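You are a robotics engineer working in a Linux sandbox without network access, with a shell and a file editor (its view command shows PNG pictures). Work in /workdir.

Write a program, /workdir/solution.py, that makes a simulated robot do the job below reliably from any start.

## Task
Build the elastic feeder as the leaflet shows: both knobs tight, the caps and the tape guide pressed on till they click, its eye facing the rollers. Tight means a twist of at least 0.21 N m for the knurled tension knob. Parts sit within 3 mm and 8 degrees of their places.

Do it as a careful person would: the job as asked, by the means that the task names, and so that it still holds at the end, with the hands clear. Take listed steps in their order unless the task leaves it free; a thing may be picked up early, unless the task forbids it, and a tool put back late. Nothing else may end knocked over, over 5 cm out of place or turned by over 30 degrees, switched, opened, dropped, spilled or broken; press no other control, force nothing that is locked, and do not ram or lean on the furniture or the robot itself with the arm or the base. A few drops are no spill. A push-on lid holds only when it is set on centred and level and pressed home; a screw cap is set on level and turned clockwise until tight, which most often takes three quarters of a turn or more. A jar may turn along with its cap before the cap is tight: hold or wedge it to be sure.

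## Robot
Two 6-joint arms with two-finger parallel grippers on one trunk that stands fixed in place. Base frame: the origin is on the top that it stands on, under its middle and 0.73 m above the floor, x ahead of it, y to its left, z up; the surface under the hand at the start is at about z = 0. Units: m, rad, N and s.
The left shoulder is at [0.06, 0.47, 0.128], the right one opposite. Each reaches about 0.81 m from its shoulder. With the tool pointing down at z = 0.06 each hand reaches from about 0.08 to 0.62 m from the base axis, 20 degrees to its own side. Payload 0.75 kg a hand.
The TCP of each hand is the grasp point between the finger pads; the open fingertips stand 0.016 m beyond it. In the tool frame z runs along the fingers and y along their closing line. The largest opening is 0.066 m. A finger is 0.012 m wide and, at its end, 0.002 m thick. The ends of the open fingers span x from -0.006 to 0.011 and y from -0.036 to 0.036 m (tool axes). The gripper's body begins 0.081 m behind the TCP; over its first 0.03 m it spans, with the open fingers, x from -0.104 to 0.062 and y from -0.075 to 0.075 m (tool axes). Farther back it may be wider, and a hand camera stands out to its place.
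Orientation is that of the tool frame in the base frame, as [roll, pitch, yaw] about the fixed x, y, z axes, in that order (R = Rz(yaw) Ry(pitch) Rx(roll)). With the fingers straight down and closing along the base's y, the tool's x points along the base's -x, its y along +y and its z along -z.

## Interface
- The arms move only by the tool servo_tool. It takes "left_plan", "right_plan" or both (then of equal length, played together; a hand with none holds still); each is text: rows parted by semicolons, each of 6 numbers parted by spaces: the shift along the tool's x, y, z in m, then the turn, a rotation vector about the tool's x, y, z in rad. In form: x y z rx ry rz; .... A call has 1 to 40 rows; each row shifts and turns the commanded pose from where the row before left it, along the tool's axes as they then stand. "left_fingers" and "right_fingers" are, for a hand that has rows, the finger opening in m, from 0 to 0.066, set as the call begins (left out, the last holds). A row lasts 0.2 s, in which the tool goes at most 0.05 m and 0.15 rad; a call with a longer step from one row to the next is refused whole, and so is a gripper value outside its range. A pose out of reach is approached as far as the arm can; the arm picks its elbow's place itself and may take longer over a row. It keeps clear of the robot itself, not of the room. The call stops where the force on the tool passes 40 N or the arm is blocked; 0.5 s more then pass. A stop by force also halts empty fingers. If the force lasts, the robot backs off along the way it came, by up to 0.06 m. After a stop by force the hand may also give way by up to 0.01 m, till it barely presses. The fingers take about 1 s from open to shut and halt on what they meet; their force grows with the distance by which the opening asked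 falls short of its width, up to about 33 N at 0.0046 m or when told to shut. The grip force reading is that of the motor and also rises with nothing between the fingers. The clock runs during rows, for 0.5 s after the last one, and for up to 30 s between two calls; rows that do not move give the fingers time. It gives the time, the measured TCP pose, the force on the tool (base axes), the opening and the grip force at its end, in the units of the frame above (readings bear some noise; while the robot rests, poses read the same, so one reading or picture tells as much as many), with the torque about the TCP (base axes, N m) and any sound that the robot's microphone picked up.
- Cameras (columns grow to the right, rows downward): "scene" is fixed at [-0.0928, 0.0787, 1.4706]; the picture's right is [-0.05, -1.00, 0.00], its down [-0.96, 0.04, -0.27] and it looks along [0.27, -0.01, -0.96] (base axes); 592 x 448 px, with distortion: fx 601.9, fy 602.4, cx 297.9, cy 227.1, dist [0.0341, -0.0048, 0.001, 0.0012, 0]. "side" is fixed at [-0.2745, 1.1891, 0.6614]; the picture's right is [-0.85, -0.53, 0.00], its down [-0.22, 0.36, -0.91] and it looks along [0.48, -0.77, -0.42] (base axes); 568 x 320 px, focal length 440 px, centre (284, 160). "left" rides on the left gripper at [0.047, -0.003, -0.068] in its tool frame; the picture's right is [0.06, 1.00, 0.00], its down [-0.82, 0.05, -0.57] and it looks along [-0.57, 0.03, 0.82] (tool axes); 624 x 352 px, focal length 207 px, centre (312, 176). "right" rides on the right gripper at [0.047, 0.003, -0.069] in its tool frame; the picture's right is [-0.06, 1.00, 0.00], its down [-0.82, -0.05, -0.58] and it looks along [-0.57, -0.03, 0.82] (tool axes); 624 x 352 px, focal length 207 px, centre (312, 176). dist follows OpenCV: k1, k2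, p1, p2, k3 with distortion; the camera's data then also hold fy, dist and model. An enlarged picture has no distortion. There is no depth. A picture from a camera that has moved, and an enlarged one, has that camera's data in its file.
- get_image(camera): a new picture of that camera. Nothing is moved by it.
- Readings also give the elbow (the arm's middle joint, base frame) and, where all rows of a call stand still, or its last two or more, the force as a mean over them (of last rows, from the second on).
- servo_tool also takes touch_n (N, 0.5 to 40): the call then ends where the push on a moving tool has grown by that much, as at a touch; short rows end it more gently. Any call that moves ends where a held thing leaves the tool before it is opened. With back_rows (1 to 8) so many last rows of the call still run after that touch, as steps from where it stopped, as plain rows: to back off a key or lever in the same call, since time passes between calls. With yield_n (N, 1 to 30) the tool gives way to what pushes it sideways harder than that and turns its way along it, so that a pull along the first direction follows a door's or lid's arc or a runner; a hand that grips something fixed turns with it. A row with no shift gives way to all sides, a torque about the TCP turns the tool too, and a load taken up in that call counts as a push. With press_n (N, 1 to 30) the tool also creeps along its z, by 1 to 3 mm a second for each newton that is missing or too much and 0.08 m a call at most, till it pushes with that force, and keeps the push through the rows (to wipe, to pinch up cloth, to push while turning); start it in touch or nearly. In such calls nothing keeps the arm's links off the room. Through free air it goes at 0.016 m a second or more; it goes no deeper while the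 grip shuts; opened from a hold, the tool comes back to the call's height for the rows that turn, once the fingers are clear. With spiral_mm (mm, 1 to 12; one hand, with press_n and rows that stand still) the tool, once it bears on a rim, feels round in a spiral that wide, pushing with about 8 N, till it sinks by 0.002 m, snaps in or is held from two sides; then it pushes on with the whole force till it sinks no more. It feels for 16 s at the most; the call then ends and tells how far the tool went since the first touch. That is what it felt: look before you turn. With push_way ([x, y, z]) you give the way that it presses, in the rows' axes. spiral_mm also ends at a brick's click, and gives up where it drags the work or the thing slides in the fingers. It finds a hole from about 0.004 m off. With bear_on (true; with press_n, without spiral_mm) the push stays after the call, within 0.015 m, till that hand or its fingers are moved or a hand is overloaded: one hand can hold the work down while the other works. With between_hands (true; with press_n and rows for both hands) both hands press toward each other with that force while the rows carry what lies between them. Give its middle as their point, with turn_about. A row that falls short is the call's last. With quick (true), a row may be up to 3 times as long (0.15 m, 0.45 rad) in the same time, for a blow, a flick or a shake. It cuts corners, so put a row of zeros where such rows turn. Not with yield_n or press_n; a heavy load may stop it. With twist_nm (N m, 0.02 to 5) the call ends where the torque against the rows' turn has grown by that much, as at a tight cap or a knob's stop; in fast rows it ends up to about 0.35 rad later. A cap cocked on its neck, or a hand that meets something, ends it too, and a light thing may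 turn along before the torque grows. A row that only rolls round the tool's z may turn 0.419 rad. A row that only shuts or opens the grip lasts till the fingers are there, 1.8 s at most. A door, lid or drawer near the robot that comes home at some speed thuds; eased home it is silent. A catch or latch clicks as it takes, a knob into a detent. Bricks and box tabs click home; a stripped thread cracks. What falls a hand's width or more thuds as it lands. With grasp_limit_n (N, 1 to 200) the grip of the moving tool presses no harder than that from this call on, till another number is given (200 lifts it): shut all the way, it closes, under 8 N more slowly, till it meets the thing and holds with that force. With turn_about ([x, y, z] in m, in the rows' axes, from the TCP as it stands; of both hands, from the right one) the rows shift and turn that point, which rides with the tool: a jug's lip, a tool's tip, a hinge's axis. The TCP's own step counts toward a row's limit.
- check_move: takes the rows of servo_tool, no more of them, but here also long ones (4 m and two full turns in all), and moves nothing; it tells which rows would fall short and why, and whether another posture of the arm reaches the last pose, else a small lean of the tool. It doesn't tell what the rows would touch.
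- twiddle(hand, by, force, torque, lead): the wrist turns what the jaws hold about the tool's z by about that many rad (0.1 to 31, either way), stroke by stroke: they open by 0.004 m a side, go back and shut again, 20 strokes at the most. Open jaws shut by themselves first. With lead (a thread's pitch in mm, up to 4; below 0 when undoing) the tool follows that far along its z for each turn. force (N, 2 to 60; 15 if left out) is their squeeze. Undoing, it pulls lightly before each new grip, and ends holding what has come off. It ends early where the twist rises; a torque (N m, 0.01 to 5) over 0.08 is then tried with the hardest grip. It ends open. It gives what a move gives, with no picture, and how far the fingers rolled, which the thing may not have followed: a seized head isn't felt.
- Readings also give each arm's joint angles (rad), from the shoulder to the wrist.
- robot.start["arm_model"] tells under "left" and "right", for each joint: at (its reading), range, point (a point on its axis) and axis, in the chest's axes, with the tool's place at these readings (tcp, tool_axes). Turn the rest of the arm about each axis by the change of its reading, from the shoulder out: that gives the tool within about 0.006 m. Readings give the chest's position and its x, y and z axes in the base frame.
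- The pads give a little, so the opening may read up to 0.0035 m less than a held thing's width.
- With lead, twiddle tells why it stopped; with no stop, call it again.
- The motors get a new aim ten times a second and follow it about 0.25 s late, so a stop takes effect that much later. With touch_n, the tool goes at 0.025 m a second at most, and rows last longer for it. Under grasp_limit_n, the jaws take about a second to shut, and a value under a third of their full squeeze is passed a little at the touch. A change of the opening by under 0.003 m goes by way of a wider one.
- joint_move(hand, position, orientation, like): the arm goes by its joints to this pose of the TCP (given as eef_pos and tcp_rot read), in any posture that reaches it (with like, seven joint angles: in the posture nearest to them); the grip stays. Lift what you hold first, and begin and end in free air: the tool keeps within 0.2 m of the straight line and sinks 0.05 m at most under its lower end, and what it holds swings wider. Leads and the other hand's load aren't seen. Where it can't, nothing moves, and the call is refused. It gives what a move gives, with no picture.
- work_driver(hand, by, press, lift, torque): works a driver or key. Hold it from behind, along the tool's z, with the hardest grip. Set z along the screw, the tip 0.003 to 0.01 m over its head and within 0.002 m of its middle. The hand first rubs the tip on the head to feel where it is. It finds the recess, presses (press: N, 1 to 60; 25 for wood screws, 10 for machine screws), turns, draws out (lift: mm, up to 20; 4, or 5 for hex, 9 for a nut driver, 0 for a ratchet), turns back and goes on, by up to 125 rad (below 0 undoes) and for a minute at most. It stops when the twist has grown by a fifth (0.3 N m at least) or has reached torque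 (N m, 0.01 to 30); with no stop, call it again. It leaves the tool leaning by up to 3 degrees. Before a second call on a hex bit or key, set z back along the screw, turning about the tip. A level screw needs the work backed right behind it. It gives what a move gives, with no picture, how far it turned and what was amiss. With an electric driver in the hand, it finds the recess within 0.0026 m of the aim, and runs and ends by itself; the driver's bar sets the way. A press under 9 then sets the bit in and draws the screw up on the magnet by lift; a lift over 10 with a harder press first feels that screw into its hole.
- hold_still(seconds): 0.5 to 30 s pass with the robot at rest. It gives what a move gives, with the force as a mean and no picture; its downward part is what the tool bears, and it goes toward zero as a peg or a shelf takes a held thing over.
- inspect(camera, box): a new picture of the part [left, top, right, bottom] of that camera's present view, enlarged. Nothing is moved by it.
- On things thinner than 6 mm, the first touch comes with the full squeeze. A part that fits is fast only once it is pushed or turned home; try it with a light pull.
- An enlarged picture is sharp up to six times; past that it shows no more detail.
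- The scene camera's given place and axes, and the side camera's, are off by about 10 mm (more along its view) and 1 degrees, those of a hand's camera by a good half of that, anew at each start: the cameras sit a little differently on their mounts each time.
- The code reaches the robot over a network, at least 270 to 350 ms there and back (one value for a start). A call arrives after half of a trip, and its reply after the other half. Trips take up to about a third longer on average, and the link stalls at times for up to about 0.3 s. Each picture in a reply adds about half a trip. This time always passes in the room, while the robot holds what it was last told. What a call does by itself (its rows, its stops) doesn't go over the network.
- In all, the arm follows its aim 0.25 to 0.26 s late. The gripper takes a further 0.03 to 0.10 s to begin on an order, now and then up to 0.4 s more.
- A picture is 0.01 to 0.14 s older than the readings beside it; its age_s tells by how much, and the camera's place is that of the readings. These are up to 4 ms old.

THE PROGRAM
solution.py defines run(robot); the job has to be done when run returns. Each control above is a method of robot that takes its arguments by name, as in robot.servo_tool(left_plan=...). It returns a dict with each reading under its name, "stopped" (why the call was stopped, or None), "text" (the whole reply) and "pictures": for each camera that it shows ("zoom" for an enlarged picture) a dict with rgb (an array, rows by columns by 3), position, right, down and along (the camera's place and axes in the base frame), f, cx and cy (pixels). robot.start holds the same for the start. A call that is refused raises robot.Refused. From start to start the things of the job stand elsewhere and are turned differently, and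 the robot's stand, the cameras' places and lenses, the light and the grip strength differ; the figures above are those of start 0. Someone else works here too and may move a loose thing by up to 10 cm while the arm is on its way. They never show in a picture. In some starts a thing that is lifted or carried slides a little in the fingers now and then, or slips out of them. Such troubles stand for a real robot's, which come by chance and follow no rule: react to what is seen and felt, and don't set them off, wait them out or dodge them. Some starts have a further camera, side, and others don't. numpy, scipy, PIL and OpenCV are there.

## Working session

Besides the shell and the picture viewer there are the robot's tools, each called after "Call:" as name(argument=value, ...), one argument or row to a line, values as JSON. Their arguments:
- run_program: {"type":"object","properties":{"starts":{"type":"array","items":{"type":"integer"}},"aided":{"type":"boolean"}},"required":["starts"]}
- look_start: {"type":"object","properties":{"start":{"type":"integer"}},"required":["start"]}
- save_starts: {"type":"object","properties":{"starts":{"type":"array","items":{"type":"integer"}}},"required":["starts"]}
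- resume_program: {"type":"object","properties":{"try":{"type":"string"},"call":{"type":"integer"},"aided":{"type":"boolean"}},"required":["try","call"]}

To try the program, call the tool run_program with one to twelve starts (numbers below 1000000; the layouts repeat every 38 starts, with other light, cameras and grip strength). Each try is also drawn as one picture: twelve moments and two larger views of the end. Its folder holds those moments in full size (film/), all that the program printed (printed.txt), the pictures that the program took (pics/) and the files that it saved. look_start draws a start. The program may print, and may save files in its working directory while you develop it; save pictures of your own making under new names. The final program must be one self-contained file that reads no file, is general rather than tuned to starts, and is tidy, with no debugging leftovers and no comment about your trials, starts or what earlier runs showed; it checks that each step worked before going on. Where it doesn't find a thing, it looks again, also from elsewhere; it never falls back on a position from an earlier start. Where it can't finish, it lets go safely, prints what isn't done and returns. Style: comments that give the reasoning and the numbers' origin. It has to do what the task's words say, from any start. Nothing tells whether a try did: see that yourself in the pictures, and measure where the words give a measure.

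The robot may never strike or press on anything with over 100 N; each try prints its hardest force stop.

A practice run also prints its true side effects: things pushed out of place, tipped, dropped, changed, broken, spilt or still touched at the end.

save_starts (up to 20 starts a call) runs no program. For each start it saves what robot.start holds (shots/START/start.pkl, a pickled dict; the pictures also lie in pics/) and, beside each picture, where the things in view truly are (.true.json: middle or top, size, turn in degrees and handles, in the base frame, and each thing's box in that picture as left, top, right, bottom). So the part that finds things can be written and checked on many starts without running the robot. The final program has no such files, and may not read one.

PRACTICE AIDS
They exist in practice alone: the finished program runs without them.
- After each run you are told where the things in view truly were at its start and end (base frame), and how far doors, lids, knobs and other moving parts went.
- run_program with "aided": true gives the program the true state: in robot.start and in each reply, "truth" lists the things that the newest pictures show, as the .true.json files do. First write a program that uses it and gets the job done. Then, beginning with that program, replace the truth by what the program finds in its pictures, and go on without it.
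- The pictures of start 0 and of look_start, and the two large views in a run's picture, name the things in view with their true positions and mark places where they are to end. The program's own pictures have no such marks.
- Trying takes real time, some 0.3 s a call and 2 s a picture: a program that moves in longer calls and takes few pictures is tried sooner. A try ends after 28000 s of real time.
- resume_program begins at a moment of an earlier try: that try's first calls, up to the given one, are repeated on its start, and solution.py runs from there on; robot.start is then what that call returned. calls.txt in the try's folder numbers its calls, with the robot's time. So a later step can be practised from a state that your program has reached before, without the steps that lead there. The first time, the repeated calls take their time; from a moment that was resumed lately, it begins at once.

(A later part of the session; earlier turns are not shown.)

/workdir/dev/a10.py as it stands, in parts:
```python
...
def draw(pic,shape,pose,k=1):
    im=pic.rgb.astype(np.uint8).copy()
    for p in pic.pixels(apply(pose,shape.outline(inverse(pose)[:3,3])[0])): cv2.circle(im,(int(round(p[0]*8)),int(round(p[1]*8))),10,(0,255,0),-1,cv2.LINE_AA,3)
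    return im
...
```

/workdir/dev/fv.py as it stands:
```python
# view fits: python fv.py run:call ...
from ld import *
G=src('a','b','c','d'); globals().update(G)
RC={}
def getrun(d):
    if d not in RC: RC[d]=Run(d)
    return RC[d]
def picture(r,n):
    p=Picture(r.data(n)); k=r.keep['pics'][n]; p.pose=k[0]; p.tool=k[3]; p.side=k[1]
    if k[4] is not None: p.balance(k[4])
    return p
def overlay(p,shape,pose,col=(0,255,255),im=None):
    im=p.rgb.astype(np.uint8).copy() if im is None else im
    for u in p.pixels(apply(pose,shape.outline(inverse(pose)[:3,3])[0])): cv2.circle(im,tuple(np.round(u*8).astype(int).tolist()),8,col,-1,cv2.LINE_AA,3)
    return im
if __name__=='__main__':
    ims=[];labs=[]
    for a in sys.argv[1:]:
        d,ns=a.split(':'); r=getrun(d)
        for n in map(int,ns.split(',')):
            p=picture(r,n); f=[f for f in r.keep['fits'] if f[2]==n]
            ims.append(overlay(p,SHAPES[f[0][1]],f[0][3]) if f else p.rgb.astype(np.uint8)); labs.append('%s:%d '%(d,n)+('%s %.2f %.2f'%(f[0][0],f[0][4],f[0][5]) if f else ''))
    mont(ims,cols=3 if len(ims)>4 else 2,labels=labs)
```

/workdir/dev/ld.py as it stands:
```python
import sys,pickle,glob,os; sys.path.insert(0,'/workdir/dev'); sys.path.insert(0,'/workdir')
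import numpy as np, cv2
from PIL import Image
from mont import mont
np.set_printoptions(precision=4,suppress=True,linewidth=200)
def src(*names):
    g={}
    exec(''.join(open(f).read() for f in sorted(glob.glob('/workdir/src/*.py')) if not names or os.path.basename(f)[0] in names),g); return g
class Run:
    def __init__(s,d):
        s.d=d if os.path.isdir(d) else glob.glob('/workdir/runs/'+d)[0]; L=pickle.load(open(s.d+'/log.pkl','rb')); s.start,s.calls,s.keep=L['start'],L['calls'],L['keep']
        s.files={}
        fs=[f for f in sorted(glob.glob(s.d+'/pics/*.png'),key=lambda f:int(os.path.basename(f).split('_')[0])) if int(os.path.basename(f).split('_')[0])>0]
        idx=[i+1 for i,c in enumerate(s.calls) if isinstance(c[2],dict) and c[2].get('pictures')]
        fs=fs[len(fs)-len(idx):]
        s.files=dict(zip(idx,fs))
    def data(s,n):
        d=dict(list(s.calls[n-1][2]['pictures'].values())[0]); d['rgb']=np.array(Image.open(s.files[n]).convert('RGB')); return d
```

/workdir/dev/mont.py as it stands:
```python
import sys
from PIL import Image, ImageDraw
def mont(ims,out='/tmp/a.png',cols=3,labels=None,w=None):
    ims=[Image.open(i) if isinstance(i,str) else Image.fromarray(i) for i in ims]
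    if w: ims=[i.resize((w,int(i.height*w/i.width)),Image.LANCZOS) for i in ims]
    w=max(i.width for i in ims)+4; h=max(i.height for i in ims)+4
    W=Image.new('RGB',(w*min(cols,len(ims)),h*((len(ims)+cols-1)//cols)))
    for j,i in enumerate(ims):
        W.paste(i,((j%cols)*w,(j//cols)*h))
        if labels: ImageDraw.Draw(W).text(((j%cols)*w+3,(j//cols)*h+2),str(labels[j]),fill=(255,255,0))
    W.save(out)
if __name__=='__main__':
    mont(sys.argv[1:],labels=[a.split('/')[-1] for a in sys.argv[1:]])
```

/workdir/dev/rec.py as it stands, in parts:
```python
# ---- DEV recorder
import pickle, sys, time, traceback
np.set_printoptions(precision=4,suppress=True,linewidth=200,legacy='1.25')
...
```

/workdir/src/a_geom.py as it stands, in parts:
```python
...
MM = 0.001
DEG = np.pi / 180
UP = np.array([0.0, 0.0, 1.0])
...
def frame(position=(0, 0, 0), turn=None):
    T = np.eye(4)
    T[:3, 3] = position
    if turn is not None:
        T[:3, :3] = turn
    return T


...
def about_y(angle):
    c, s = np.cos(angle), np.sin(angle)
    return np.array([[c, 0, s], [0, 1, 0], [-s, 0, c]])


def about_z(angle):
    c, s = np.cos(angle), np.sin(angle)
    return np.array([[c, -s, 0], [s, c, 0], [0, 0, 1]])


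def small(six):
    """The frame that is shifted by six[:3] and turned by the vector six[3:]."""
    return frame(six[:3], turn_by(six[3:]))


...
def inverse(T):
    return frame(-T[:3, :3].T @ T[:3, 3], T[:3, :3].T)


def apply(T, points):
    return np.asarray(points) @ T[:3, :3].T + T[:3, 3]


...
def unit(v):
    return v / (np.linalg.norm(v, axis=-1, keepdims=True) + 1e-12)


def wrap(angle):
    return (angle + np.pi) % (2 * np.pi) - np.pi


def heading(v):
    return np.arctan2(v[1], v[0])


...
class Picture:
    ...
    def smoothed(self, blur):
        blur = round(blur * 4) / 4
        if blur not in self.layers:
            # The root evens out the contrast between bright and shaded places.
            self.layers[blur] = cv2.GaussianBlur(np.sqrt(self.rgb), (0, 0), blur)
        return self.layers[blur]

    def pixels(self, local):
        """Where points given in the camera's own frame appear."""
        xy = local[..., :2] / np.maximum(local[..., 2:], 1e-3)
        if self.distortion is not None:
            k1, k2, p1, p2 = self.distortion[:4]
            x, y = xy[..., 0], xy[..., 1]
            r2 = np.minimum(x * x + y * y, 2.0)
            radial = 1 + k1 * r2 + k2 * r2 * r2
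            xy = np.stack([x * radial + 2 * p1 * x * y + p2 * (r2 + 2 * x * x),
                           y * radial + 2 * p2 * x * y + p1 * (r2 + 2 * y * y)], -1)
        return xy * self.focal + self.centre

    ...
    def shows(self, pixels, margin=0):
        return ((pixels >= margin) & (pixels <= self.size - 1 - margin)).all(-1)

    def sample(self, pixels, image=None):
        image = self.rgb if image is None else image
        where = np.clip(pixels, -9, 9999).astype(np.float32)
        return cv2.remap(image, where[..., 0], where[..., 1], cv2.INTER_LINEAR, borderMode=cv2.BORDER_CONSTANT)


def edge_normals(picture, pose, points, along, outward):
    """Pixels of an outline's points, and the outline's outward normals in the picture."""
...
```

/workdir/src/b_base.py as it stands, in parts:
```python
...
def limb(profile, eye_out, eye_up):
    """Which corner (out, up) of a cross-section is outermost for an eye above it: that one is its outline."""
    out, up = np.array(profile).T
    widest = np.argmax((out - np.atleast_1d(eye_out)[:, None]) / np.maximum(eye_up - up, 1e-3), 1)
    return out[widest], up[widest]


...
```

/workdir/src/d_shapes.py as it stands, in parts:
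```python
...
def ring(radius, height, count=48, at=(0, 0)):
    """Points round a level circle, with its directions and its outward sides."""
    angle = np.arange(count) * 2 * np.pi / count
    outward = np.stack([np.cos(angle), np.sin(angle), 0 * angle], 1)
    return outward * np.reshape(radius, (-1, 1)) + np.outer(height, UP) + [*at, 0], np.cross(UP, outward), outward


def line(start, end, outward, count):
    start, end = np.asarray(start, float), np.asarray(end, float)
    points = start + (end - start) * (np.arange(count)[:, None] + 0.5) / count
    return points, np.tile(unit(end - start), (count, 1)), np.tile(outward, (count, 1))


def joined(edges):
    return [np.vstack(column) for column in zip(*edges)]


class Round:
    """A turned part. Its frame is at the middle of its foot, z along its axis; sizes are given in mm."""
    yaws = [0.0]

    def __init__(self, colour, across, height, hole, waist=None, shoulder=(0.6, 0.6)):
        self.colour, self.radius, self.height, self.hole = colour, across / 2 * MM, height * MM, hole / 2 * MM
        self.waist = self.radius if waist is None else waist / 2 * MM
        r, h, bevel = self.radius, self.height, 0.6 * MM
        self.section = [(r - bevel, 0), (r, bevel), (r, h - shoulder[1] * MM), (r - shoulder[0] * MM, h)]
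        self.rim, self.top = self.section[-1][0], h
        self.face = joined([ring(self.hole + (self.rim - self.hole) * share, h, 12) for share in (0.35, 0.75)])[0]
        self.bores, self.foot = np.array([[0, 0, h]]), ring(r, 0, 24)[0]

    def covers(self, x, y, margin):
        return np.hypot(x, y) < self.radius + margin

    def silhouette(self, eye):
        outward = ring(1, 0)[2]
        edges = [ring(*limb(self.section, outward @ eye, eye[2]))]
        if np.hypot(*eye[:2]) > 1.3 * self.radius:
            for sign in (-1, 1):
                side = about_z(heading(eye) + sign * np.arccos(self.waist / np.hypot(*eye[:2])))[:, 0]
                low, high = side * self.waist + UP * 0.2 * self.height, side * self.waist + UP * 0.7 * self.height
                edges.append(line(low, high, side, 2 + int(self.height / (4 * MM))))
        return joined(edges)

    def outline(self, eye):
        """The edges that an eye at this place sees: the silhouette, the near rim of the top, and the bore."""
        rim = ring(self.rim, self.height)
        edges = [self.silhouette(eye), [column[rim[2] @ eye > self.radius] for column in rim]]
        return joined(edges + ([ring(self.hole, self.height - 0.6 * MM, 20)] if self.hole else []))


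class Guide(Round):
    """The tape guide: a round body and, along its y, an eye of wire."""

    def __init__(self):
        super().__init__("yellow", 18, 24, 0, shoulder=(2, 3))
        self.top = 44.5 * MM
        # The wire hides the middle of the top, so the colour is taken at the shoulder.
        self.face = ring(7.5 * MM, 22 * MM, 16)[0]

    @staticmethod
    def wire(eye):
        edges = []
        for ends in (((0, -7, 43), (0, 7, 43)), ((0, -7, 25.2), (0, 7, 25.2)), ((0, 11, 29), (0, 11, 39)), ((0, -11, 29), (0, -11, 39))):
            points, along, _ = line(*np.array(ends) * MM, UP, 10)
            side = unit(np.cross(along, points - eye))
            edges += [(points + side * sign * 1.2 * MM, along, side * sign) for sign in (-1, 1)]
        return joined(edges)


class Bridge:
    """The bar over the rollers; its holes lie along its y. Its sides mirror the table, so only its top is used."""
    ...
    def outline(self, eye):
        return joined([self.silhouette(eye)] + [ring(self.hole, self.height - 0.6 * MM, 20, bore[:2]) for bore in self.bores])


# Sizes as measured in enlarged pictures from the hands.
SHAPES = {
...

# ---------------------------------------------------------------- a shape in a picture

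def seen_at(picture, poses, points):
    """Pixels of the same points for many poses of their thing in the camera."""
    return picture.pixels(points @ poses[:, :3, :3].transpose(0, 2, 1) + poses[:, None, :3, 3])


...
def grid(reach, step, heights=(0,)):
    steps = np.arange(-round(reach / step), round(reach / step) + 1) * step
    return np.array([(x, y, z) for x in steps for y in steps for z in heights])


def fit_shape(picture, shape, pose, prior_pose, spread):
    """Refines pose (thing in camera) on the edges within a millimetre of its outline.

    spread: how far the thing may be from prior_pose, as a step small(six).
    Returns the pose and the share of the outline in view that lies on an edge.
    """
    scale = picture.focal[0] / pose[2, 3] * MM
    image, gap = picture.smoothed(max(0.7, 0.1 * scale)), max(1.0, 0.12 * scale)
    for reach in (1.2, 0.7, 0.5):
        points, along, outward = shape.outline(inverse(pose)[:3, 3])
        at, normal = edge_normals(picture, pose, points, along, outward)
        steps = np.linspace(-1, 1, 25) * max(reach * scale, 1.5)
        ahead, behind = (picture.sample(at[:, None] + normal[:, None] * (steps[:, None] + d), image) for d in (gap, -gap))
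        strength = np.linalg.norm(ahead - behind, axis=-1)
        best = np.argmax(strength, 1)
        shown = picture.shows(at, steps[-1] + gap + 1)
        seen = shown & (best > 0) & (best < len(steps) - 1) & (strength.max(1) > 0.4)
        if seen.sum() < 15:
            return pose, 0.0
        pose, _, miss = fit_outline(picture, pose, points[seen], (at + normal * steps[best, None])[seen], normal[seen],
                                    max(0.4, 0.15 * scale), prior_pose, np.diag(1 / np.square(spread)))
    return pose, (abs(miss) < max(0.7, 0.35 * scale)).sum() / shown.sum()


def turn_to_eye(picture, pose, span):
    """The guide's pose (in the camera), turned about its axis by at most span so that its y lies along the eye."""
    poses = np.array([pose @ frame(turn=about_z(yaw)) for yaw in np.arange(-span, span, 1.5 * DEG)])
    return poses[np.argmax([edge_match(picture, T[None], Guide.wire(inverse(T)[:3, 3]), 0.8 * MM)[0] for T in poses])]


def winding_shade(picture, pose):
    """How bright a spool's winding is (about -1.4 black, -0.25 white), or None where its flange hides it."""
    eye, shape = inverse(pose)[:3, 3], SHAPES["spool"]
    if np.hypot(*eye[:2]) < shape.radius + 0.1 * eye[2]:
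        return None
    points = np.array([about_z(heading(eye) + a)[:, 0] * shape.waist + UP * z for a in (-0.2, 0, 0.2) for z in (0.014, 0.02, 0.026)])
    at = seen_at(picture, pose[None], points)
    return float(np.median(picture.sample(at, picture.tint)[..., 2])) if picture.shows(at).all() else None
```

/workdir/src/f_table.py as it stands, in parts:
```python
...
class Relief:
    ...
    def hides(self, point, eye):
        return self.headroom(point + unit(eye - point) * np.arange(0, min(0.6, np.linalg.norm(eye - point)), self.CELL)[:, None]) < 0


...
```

View /tmp/a.png

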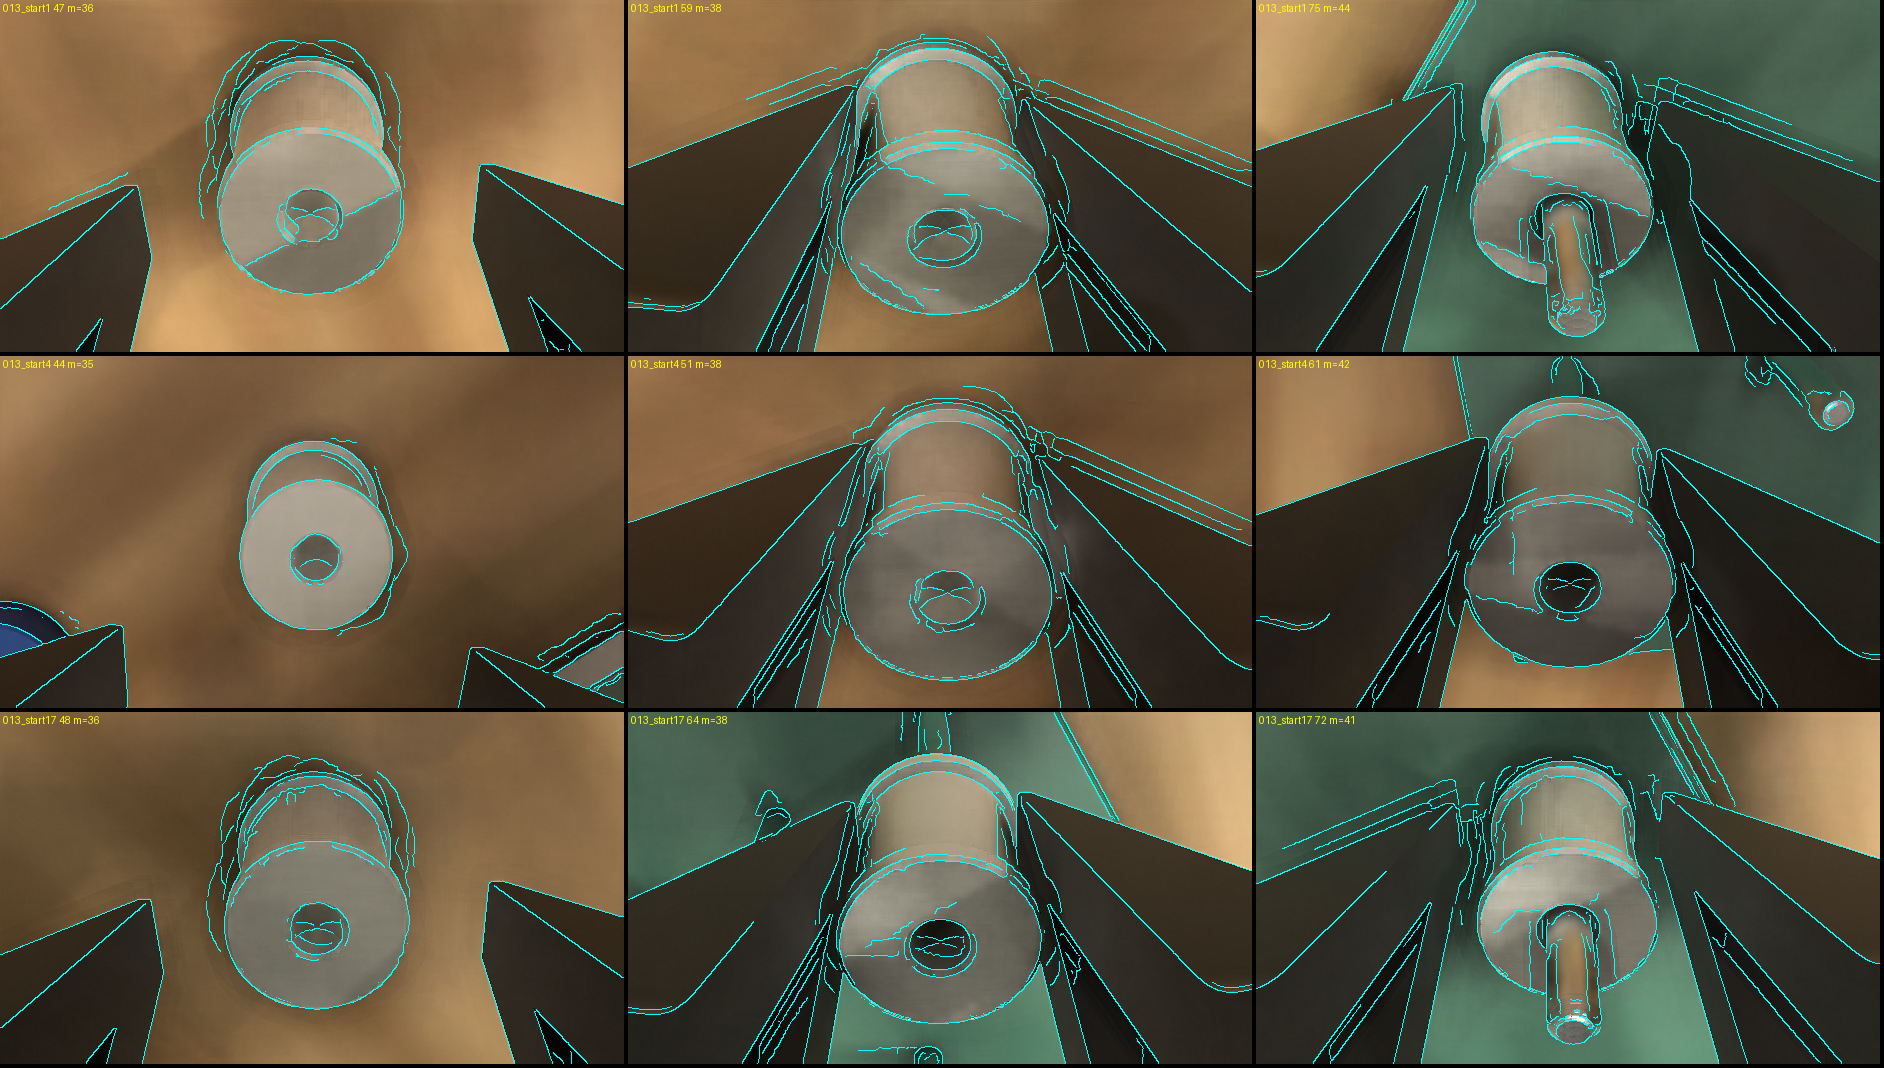

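```bash
cd /workdir && cp -r src src_v1 && python - <<'E'
s=open('src/d_shapes.py').read()
a=s.index('class Round:'); b=s.index('class Guide(Round):')
s=s[:a]+'''class Round:
    """A turned part. Its frame is at the middle of its foot, z along its axis.

    profile: its corners (radius, height) in mm, from the foot up the side and in across the top to the bore or axis.
    """
    yaws = [0.0]

    def __init__(self, colour, profile):
        self.colour, self.profile = colour, np.array(profile) * MM
        self.radius, self.height = self.profile.max(0)
        self.top, self.hole, self.rim = self.height, self.profile[-1, 0], self.profile[np.argmax(self.profile[:, 1]), 0]
        self.face = joined([ring(self.hole + (self.rim - self.hole) * share, self.height, 12) for share in (0.35, 0.75)])[0]
        self.bores, self.foot = np.array([[0, 0, self.height]]), ring(self.radius, 0, 24)[0]
        # The cross-section in cells of 0.1 mm, a little shrunk, tells which edges the part itself hides.
        section = np.zeros((800, 800), np.uint8)
        cv2.fillPoly(section, [np.round(np.vstack([self.profile, [self.hole, 0]]) / (0.1 * MM)).astype(np.int32)], 1)
        self.solid = cv2.erode(section, np.ones((3, 3), np.uint8)) > 0

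    def covers(self, x, y, margin):
        return np.hypot(x, y) < self.radius + margin

    def sides(self, eye):
        """The two lines along which the eye sees past each longer upright stretch of the side."""
        edges = []
        for (radius, low), (_, high) in zip(self.profile, self.profile[1:]):
            for sign in (-1, 1) if high - low > 5 * MM and np.hypot(*eye[:2]) > 1.1 * radius else ():
                side = about_z(heading(eye) + sign * np.arccos(radius / np.hypot(*eye[:2])))[:, 0]
                edges.append(line(side * radius + UP * low, side * radius + UP * high, side, int((high - low) / (3 * MM))))
        return edges

    def unhidden(self, edges, eye):
        points = edges[0]
        rays = points[:, None] + unit(eye - points)[:, None] * np.geomspace(0.3 * MM, 0.06, 24)[:, None]
        cells = np.clip(np.array([rays[..., 2], np.hypot(rays[..., 0], rays[..., 1])]) / (0.1 * MM), 0, 799).round().astype(int)
        return [column[~self.solid[tuple(cells)].any(1)] for column in edges]

    def silhouette(self, eye):
        return joined([ring(*limb(self.profile, ring(1, 0)[2] @ eye, eye[2]))] + self.sides(eye))

    def outline(self, eye):
        """The edges that show from afar: the silhouette, the near rim of the top, and the bore."""
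        rim = ring(self.rim, self.height)
        edges = [self.silhouette(eye), [column[rim[2] @ eye > self.radius] for column in rim]]
        return joined(edges + ([ring(*self.profile[-1], 20)] if self.hole else []))

    def details(self, eye):
        """All the edges that show close up."""
        rings = [ring(radius, height, 48 if radius > 6 * MM else 24) for radius, height in self.profile if radius]
        return self.unhidden(joined(rings + self.sides(eye)), eye)


'''+s[b:]
s=s.replace('''        super().__init__("yellow", 18, 24, 0, shoulder=(2, 3))''','''        super().__init__("yellow", [(9, 0), (9, 21), (7, 24), (0, 24)])''')
s=s.replace('''        return joined([self.silhouette(eye)] + [ring(self.hole, self.height - 0.6 * MM, 20, bore[:2]) for bore in self.bores])
''','''        return joined([self.silhouette(eye)] + [ring(self.hole, self.height - 0.6 * MM, 20, bore[:2]) for bore in self.bores])

    details = outline
''')
a=s.index('# Sizes as measured'); b=s.index('# ---------------------------------------------------------------- a shape in a picture')
s=s[:a]+'''def washer(radius, height, hole, bevel=0.6):
    return [(radius - bevel, 0), (radius, bevel), (radius, height - bevel), (radius - bevel, height),
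            (hole + bevel, height), (hole, height - bevel)]


def reel(radius, height, hole, waist, flange):
    """A washer with a narrower waist between two flanges."""
    corners = washer(radius, height, hole)
    return corners[:2] + [(radius, flange), (waist, flange), (waist, height - flange), (radius, height - flange)] + corners[2:]


# Sizes as measured in enlarged pictures from the hands.
SHAPES = {
    "small roller": Round("white", reel(12, 30, 3.5, 11, 2.5)),
    "large roller": Round("orange", reel(16, 30, 3.5, 15, 2.5)),
    "bridge": Bridge(),
    "cap": Round("red", [(8, 0), (8, 13), (5, 17), (0, 17)]),
    "guide": Guide(),
    "pad": Round("red", washer(16, 8, 4.5)),
    "plate": Round("metal", washer(29, 9, 4.5)),
    "spool": Round("card", reel(27.5, 52, 4.5, 26, 2)),
    "collar": Round("blue", washer(13, 12, 4.5)),
    "knob": Round("black", washer(14.7, 15, 4.4)),
}


'''+s[b:]
a=s.index('def fit_shape('); b=s.index('def turn_to_eye(')
s=s[:a]+'''def stepped(pose, steps):
    """The pose after each of many steps small(six)."""
    poses = np.tile(np.eye(4), (len(steps), 1, 1))
    poses[:, :3, 3], poses[:, :3, :3] = steps[:, :3], Rotation.from_rotvec(steps[:, 3:]).as_matrix()
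    return pose @ poses


def crispness(picture, poses, edges, blur):
    """For each pose, 0 to 1: how well these edges lie on changes of colour that run their way, give or take blur."""
    middle = poses[len(poses) // 2]
    changes = picture.changes(max(1.0, blur * picture.focal[0] / middle[2, 3]))
    x, y = edge_normals(picture, middle, *edges)[1].T
    at = seen_at(picture, poses, edges[0])
    xx, xy, yy = np.moveaxis(picture.sample(at, changes), -1, 0)
    across = np.maximum(xx * x * x + 2 * xy * x * y + yy * y * y, 0)
    change = np.maximum(np.sqrt(across) - 1.5 * np.sqrt(np.maximum(xx + yy - across, 0)), 0)
    return (change / (change + 0.4)).sum(1) / np.maximum(picture.shows(at).sum(1), 0.7 * len(x))


def fit_shape(picture, shape, guesses, spread):
    """The pose (thing in camera) near one of these guesses whose edges fit best, and its crispness.

    The best few guesses are each refined by drawing poses round them, at first as far as spread (a step
    small(six)), and then again and again like the best of the last draw.
    """
    random, fits = np.random.default_rng(0), []
    scores = crispness(picture, guesses, shape.details(inverse(guesses[len(guesses) // 2])[:3, 3]), 0.6 * MM)
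    while len(fits) < 3 and scores.max() > 0:
        guess = guesses[np.argmax(scores)]
        scores[np.linalg.norm((guesses - guess)[:, :2, 3], axis=1) < 1.6 * MM] = 0
        edges, best = shape.details(inverse(guess)[:3, 3]), random.normal(size=(25, 6))
        for blur in np.array([0.5, 0.5, 0.3, 0.3, 0.3, 0.15, 0.15, 0.15, 0.15]) * MM:
            draws = best.mean(0) + random.normal(size=(150, 25)) @ (best - best.mean(0)) / 4.5
            score = crispness(picture, stepped(guess, draws * spread), edges, blur) - 0.001 * (draws ** 2).sum(1)
            best = draws[np.argsort(-score)[:25]]
        pose = guess @ small(best.mean(0) * spread)
        fits.append((pose, crispness(picture, pose[None], edges, blur)[0]))
    return max(fits, key=lambda fit: fit[1], default=(guesses[0], 0.0))


'''+s[b:]
s=s.replace('shape.waist','26 * MM')
open('src/d_shapes.py','w').write(s)
s=open('src/a_geom.py').read()
s=s.replace('''    def pixels(self, local):''','''    def changes(self, blur):
        """The products (xx, xy, yy) of the colour's slopes, scaled so that a step gives its height at any blur."""
        key = "changes", round(blur * 4) / 4
        if key not in self.layers:
            x, y = (cv2.Sobel(self.smoothed(blur), -1, *order) * (key[1] * 2.5 / 8) for order in ((1, 0), (0, 1)))
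            self.layers[key] = np.dstack([(x * x).sum(-1), (x * y).sum(-1), (y * y).sum(-1)])
        return self.layers[key]

    def pixels(self, local):''')
open('src/a_geom.py','w').write(s)
E
cd dev && sed -i 's/shape.outline(inverse/shape.details(inverse/' fv.py && cat > c2.py <<'E'
from fv import *
import time
ims=[];labs=[]
def refit(r,f):
    tag,kind,n,pose=f[:4]; p=picture(r,n); shape=SHAPES[kind]
    if tag=='table':
        T=p.pose@pose; g=inverse(p.pose)@frame((*T[:2,3],0),about_z(heading(T[:,0])))
        return p,fit_shape(p,shape,stepped(g,np.c_[grid(4*MM,MM),np.zeros((81,3))]),np.array([.7*MM,.7*MM,.3*MM,.002,.002,0]))
    if tag=='hand':
        tool=inverse(p.pose)@p.tool; held=inverse(tool)@pose
        G=[]
        for lean in np.arange(-12,13,4)*DEG:
            h=frame((0,0,0.008),about_y(lean))@frame((0,0,-.008))@held
            sh=np.array([(x,y,z) for x,z,_ in grid(4*MM,MM) for y in (-MM,0,MM)])
            G.append(stepped(tool@h,np.c_[sh@h[:3,:3],0*sh]))
        return p,fit_shape(p,shape,np.vstack(G),np.array([.7*MM]*3+[.025,.025,0]))
    if tag=='pin':
        sh=grid(MM,MM,np.arange(-4,8)*MM)
        return p,fit_shape(p,shape,stepped(f[6],np.c_[sh,0*sh]),np.array([.5*MM,.5*MM,.7*MM,.005,.005,0]))
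if __name__=='__main__':
  for d in ('013_start1','013_start17','013_start4'):
    r=getrun(d)
    for f in r.keep['fits'][:19 if d!='013_start4' else 9]:
        t=time.time(); p,(pose,sc)=refit(r,f)
        ref={'table':p.pose,'hand':inverse(p.tool)@p.pose,'pin':f[6] is not None and inverse(f[6])}[f[0]]; T=ref@pose
        print(d[9:],f[0],f[1][:5],f[2],(T[:3,3]*1e3).round(1),(T[:2,2]/DEG).round(1),round(sc,2),'%.1fs'%(time.time()-t))
E
python c2.py
```

```text
1 table small 44 [164.6 -51.1   0.8] [0.2 0. ] 0.61 0.3s
1 table small 47 [164.7 -51.4   0.3] [ 0.1 -0.1] 0.6 0.3s
1 table small 53 [471.1 167.   -0.1] [-0.1  0.1] 0.74 0.3s
1 table small 55 [471.1 167.1   0. ] [-0.2  0.2] 0.66 0.3s
1 hand small 59 [ 1.   0.3 21. ] [ 1.3 -0.2] 0.62 0.5s
1 hand small 61 [ 2.1 -0.  20.7] [-0.3  0.4] 0.62 0.3s
1 hand small 67 [ 2.  -0.1 20.3] [-0.2  0.3] 0.6 0.3s
1 hand small 70 [ 2.1 -0.2 20.2] [-0.3  0.6] 0.6 0.3s
1 pin small 75 [ 0.  -1.1  0.8] [-0.1  0.4] 0.59 0.3s
1 table large 80 [ 518.5 -325.8    0.1] [-0.1 -0. ] 0.73 0.2s
1 table large 83 [ 518.2 -325.8    0.2] [-0.2 -0. ] 0.66 0.2s
1 hand large 87 [-0.5 -0.7 18.9] [ 2.2 -0. ] 0.71 0.3s
1 hand large 89 [-0.3 -0.8 18.9] [1.8 0. ] 0.72 0.3s
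1 hand large 95 [-0.5 -0.6 18.8] [ 1.9 -0. ] 0.73 0.3s
1 hand large 101 [-0.5 -0.6 18.9] [ 1.9 -0. ] 0.73 0.3s
1 hand large 107 [-0.5 -0.5 18.8] [ 1.9 -0.1] 0.72 0.2s
1 hand large 113 [-0.6 -0.5 18.8] [ 1.9 -0.1] 0.72 0.3s
1 hand large 118 [-0.4 -0.5 18.9] [ 1.6 -0.1] 0.71 0.3s
1 pin large 123 [0.5 0.  0.2] [ 0.2 -0.1] 0.67 0.2s
17 table small 45 [ 450.8 -208.3   -0. ] [-0.1  0.1] 0.61 0.2s
17 table small 48 [ 450.6 -208.2    0.2] [-0.1 -0.1] 0.59 0.2s
17 hand small 51 [ 1.9 -0.7 20.5] [-0.9  0.6] 0.57 0.3s
17 hand small 53 [ 1.2 -0.7 20.6] [0.  0.4] 0.61 0.3s
17 hand small 59 [ 1.4 -0.8 20.4] [-0.5  0.6] 0.59 0.3s
17 hand small 64 [ 1.1 -0.6 20.5] [-0.   0.2] 0.6 0.3s
17 hand small 67 [ 1.1 -0.7 20.5] [0.1 0.2] 0.6 0.3s
17 pin small 72 [0.6 0.  0.6] [ 0.3 -0.6] 0.59 0.2s
17 table small 79 [451.1  36.3   0.3] [-0.1  0.1] 0.7 0.2s
17 table small 82 [450.6  36.7   0.7] [-0.1  0. ] 0.56 0.2s
17 hand small 85 [ 7.7  0.6 19.3] [-14.3   0.3] 0.61 0.3s
17 hand small 87 [ 6.3  0.6 20.8] [-13.3   0.3] 0.63 0.3s
17 hand small 91 [ 6.4  0.4 20.7] [-13.4   0.5] 0.61 0.3s
17 hand small 97 [ 6.5  0.4 20.2] [-12.8   0.5] 0.64 0.3s
17 hand small 101 [ 7.8  0.6 19.2] [-14.5   0.3] 0.61 0.3s
17 hand small 104 [ 7.8  0.4 19.2] [-14.3   0.7] 0.6 0.3s
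17 hand small 107 [ 6.5  0.4 20. ] [-12.7   0.6] 0.64 0.3s
17 hand small 110 [ 7.9  0.6 18.9] [-14.2   0.2] 0.58 0.3s
17 hand small 116 [ 6.5  0.7 20. ] [-12.8   0. ] 0.64 0.3s
4 table small 44 [469.  154.2   0.5] [-0.1  0.2] 0.72 0.2s
4 table small 47 [469.1 154.4   0.6] [-0.2  0.1] 0.57 0.2s
4 hand small 51 [ 1.4 -0.1 19. ] [ 1.  -0.1] 0.59 0.4s
4 hand small 52 [ 1.  -0.1 19.2] [1.6 0. ] 0.62 0.3s
4 hand small 55 [ 1.9 -0.1 19.2] [-0.  -0.2] 0.65 0.3s
4 hand small 61 [ 1.9  0.  19.4] [-0.3 -0.3] 0.63 0.3s
4 hand small 62 [ 2.   0.1 19.3] [-0.4 -0.5] 0.66 0.3s
4 hand small 65 [ 1.6  0.  19.3] [ 0.2 -0.3] 0.63 0.4s
4 hand small 68 [ 1.3  0.1 19.5] [ 0.6 -0.5] 0.64 0.4s
```

```bash
cd /workdir/dev && cat > c3.py <<'E'
# (r,z) evidence map of a round part from many close-ups
from c2 import *
def evidence(items,shape,near=True):
    R=np.arange(0,shape.radius+2.5*MM,0.1*MM); Z=np.arange(-2*MM,shape.top+2*MM,0.1*MM)
    E=np.zeros((len(Z),len(R))); N=np.zeros_like(E)
    for p,pose in items:
        eye=inverse(pose)[:3,3]; ch=p.changes(1.0)
        for a in heading(eye)+np.arange(-180,180,10)*DEG:
            o=about_z(a)[:,0]; P=(R[None,:,None]*o+Z[:,None,None]*UP)
            at=p.pixels(apply(pose,P)); t=unit(p.pixels(apply(pose,P+np.cross(UP,o)*1e-4))-at); x,y=t[...,1],-t[...,0]
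            xx,xy,yy=np.moveaxis(p.sample(at,ch),-1,0); ac=np.maximum(xx*x*x+2*xy*x*y+yy*y*y,0)
            c=np.maximum(np.sqrt(ac)-1.5*np.sqrt(np.maximum(xx+yy-ac,0)),0); c=c/(c+.4)
            w=np.ones_like(c) if abs(wrap(a-heading(eye)))<95*DEG else (Z[:,None]>shape.height-2.5*MM)*np.ones_like(c)
            E+=c*w; N+=w
    return R,Z,E/N
def draw(R,Z,E,shape,k=2):
    im=cv2.applyColorMap(np.clip(E/E.max()*255,0,255).astype(np.uint8),cv2.COLORMAP_INFERNO)[::-1,:,::-1]
    im=cv2.resize(im,None,fx=k,fy=k,interpolation=cv2.INTER_CUBIC).copy()
    f=lambda r,z:(int(round((r/1e-4+.5)*k)),int(round(((Z[-1]-z)/1e-4+.5)*k)))
    for r,z in shape.profile: cv2.circle(im,f(r,z),2,(0,255,255),-1)
    for z in np.arange(0,shape.top+MM,MM): cv2.line(im,f(0,z),f(0.0003+0.0005*(round(z/MM)%5==0),z),(255,255,255))
    for r in np.arange(0,R[-1],MM): cv2.line(im,f(r,Z[0]),f(r,Z[0]+0.0003+0.0005*(round(r/MM)%5==0)),(255,255,255))
    return im
if __name__=='__main__':
    ims=[]
    for kind in ('small roller','large roller'):
        items=[]
        for d in ('013_start1','013_start17','013_start4'):
            r=getrun(d)
            for f in r.keep['fits'][:19 if d=='013_start1' else 10]:
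                if f[1]==kind: p,(pose,sc)=refit(r,f); items.append((p,pose))
        ims.append(draw(*evidence(items[::1 if len(items)<12 else 2],SHAPES[kind]),SHAPES[kind],3))
    mont(ims)
E
python c3.py
```

```text
(no output)
```

View /tmp/a.png

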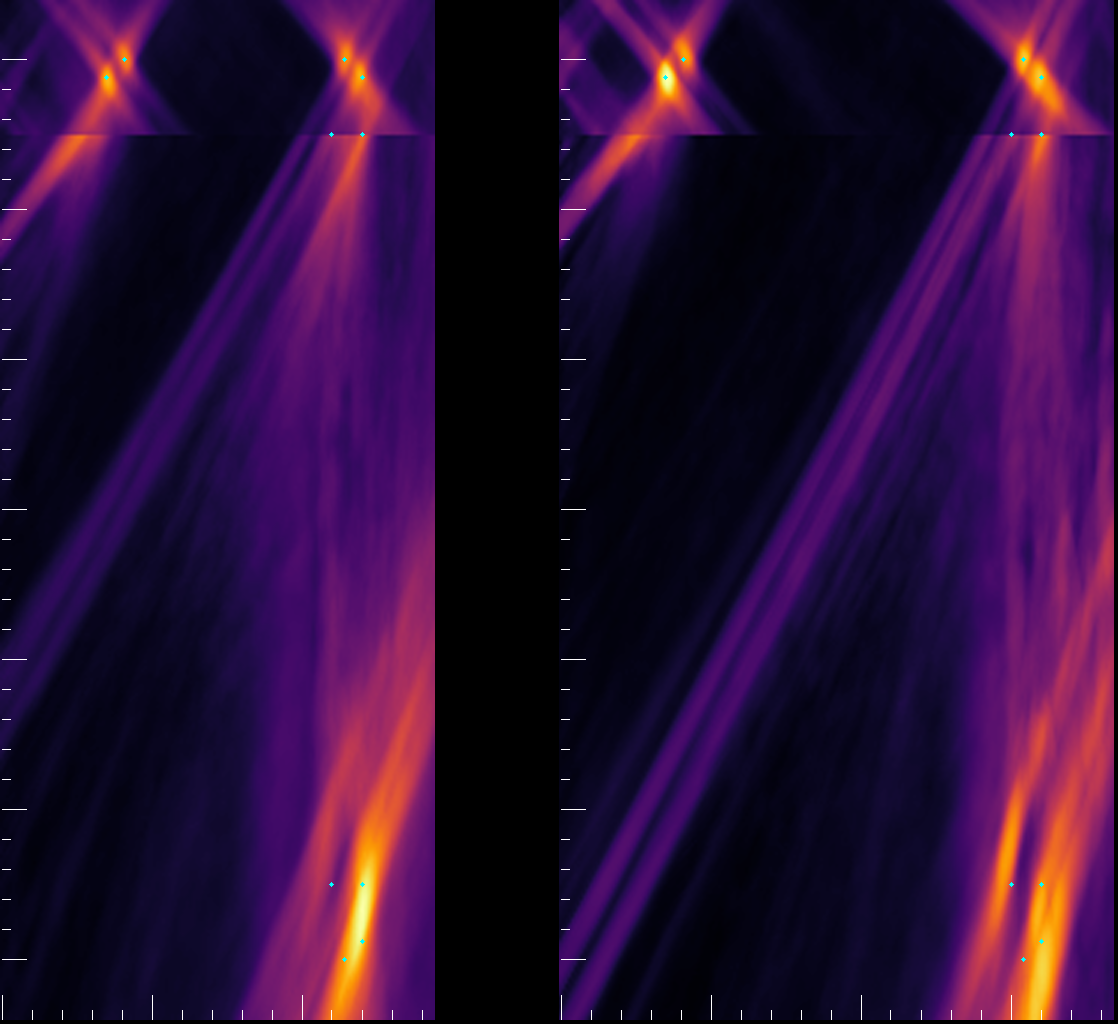

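```bash
cd /workdir/dev && cat > c4.py <<'E'
from c3 import *
def prof(R,d,f,s):
    c=washer(R,30,3.5); return c[:2]+[(R,f),(R-d,f+s),(R-d,30-f-s),(R,30-f)]+c[2:]
data={}
for kind in ('small roller','large roller'):
    data[kind]=[]
    for d in ('013_start1','013_start17','013_start4'):
        r=getrun(d)
        for f in r.keep['fits'][:19 if d=='013_start1' else 8]:
            if f[1]==kind and f[0]!='pin': p,(pose,sc)=refit(r,f); data[kind].append((p,pose,f[0]))
def total(kind,R,*par):
    sh=Round('white',prof(R,*par)); out=[]
    for p,pose,tag in data[kind][::2 if len(data[kind])>10 else 1]:
        out.append(fit_shape(p,sh,pose[None],np.array([.4*MM]*3+[.015 if tag=='hand' else .002]*2+[0]))[1])
    return np.mean(out)
for kind,R in (('large roller',16),('small roller',12)):
    for d in (1,1.2,1.5):
        print(kind,d,[ '%.1f/%.1f:%.3f'%(f,s,total(kind,R,d,f,s)) for f in (1.5,2,2.5,3) for s in (0.01,d)])
E
time python c4.py
```

```text
large roller 1 ['1.5/0.0:0.672', '1.5/1.0:0.711', '2.0/0.0:0.699', '2.0/1.0:0.726', '2.5/0.0:0.714', '2.5/1.0:0.740', '3.0/0.0:0.727', '3.0/1.0:0.747']
large roller 1.2 ['1.5/0.0:0.704', '1.5/1.2:0.725', '2.0/0.0:0.717', '2.0/1.2:0.739', '2.5/0.0:0.735', '2.5/1.2:0.750', '3.0/0.0:0.744', '3.0/1.2:0.754']
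large roller 1.5 ['1.5/0.0:0.706', '1.5/1.5:0.730', '2.0/0.0:0.719', '2.0/1.5:0.734', '2.5/0.0:0.734', '2.5/1.5:0.738', '3.0/0.0:0.743', '3.0/1.5:0.730']
small roller 1 ['1.5/0.0:0.624', '1.5/1.0:0.622', '2.0/0.0:0.613', '2.0/1.0:0.623', '2.5/0.0:0.617', '2.5/1.0:0.633', '3.0/0.0:0.615', '3.0/1.0:0.651']
small roller 1.2 ['1.5/0.0:0.622', '1.5/1.2:0.642', '2.0/0.0:0.627', '2.0/1.2:0.649', '2.5/0.0:0.632', '2.5/1.2:0.658', '3.0/0.0:0.636', '3.0/1.2:0.666']
small roller 1.5 ['1.5/0.0:0.634', '1.5/1.5:0.652', '2.0/0.0:0.640', '2.0/1.5:0.654', '2.5/0.0:0.649', '2.5/1.5:0.648', '3.0/0.0:0.653', '3.0/1.5:0.630']
real	0m53.297s
user	0m32.597s
sys	0m19.624s
```

```bash
cd /workdir/dev && sed -i 's/^import numpy as np, cv2$/os.environ.setdefault("OPENBLAS_NUM_THREADS","1")\nimport numpy as np, cv2\ncv2.setNumThreads(1)/' ld.py && sed -i 's/for d in (1,1.2,1.5):/for d in (1.2,):/; s/for f in (1.5,2,2.5,3) for s in (0.01,d)/for f in (3,3.5,4) for s in (0.6,1,1.5)/' c4.py && time python c4.py
```

```text
large roller 1.2 ['3.0/0.6:0.753', '3.0/1.0:0.754', '3.0/1.5:0.753', '3.5/0.6:0.744', '3.5/1.0:0.744', '3.5/1.5:0.742', '4.0/0.6:0.735', '4.0/1.0:0.734', '4.0/1.5:0.729']
small roller 1.2 ['3.0/0.6:0.664', '3.0/1.0:0.662', '3.0/1.5:0.660', '3.5/0.6:0.652', '3.5/1.0:0.650', '3.5/1.5:0.645', '4.0/0.6:0.641', '4.0/1.0:0.632', '4.0/1.5:0.624']
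real	0m39.598s
user	0m18.370s
sys	0m20.956s
```

```bash
cd /workdir/dev && sed -i 's/^cv2.setNumThreads(1)$/cv2.setNumThreads(1)\nimport ctypes; _l=ctypes.CDLL("libc.so.6"); _l.mallopt(-3,1<<25); _l.mallopt(-1,1<<30)/' ld.py && sed -i 's/^import pickle, sys, time, traceback$/import pickle, sys, time, traceback, ctypes\ncv2.setNumThreads(1)\ntry: _l=ctypes.CDLL("libc.so.6"); _l.mallopt(-3,1<<25); _l.mallopt(-1,1<<28)\nexcept Exception: pass/' rec.py && awk -F'[][]' '$2>=72 && $2<=92' ../runs/013_start17/dbg.txt | cut -c1-150; python fv.py 013_start17:79,82,85,87
```

```text
[72] on pin small roller [-0.2  0.2 -4.2] 0.59 0.42
[73]   . r 6 [264. -89. 111.] err [-1.2 -0.9 -1.2] F [ 0. -0. -2.] w 32.1  
[73] SETBACK the small roller isn't on its pin
[74]   . r 5 [265. -89. 112.] err [-0.6 -0.5  0.2] F [ 0.  0. -2.] w 40.1  
[74] == the small roller on the front pin left cost 1.5 direct [0.449 0.034] tilt 0.24
[75]   . r 25 [ 329. -500.  300.] err [-0.9 -0.4  0. ] F [ 0.  0. -2.] w 40.1  
[76]   . l 57 [513. 365. 149.] err [ 64.1 332.3  59.7] F [-4.  2. -1.] w 40.0  
[77]   . l 57 [451.  34.  87.] err [ 1.7  1.4 -1.8] F [-4.  4. -1.] w 40.0  
[79] measure small roller [ 0.2 -0.3] yaw 0 z 0.7 0.86 0.63
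[80]   . l 5 [453.  37.  51.] err [ 1.1  1.2 -1.9] F [ 0. -0.  1.] w 40.0  
[81]   . l 2 [452.  38.  51.] err [ 0.4  2.2 -2.4] F [ 3. -3. -1.] w 40.0  
[82] measure small roller [-0.2 -0. ] yaw 0 z 0.6 0.79 0.64
[83]   . l 4 [452.  37.  23.] err [ 0.4  0.8 -0.6] F [-1. -0.  2.] w 40.0  
[84]   . l 5 [452.  37.  23.] err [ 0.3  0.8 -1. ] F [ 0. -0.  6.] w 22.6  
[85] load small roller [ 6.5  0.6 20.2] moved [-1.4  1.2  1.8] [-0.1 -0.4  0. ] 0.79 0.92
[86]   . l 16 [265. -89.  98.] err [-0.7  2.2 -2.1] F [-1. -0.  1.] w 22.6  
[87] load small roller [ 4.8  0.7 21.8] moved [ 2.   0.4 -1.2] [ 0.7 -1.3 -0. ] 0.61 0.84
[88] base left surprise 5.1 [299.  -21.  -81.9] [-0.4  2.7  1.1  0.1 -0.1 -0.1]
[88] offset [-0.08 -3.51] miss 3.51 over entry 13.7 [ 0.6 -1.   0.1]
[89]   . l 3 [267. -89.  86.] err [-0.3  1.1 -1.7] F [-2.  6. -1.] w 22.6  
[90]   . l 2 [267. -91.  87.] err [ 0.  -0.1 -0.4] F [-3.  6. -1.] w 22.6  
[91] load small roller [ 4.7  0.6 21.8] moved [ 0.1 -0.1  0. ] [-0.1 -0.2 -0. ] 0.67 0.81
[92] base left surprise 1.6 [299.2 -21.3 -81.9] [-0.2  1.4  0.6  0.1 -0.   0. ]
[92] offset [ 0.18 -1.36] miss 1.37 over entry 3.8 [-0.3 -0.1  0. ]
```

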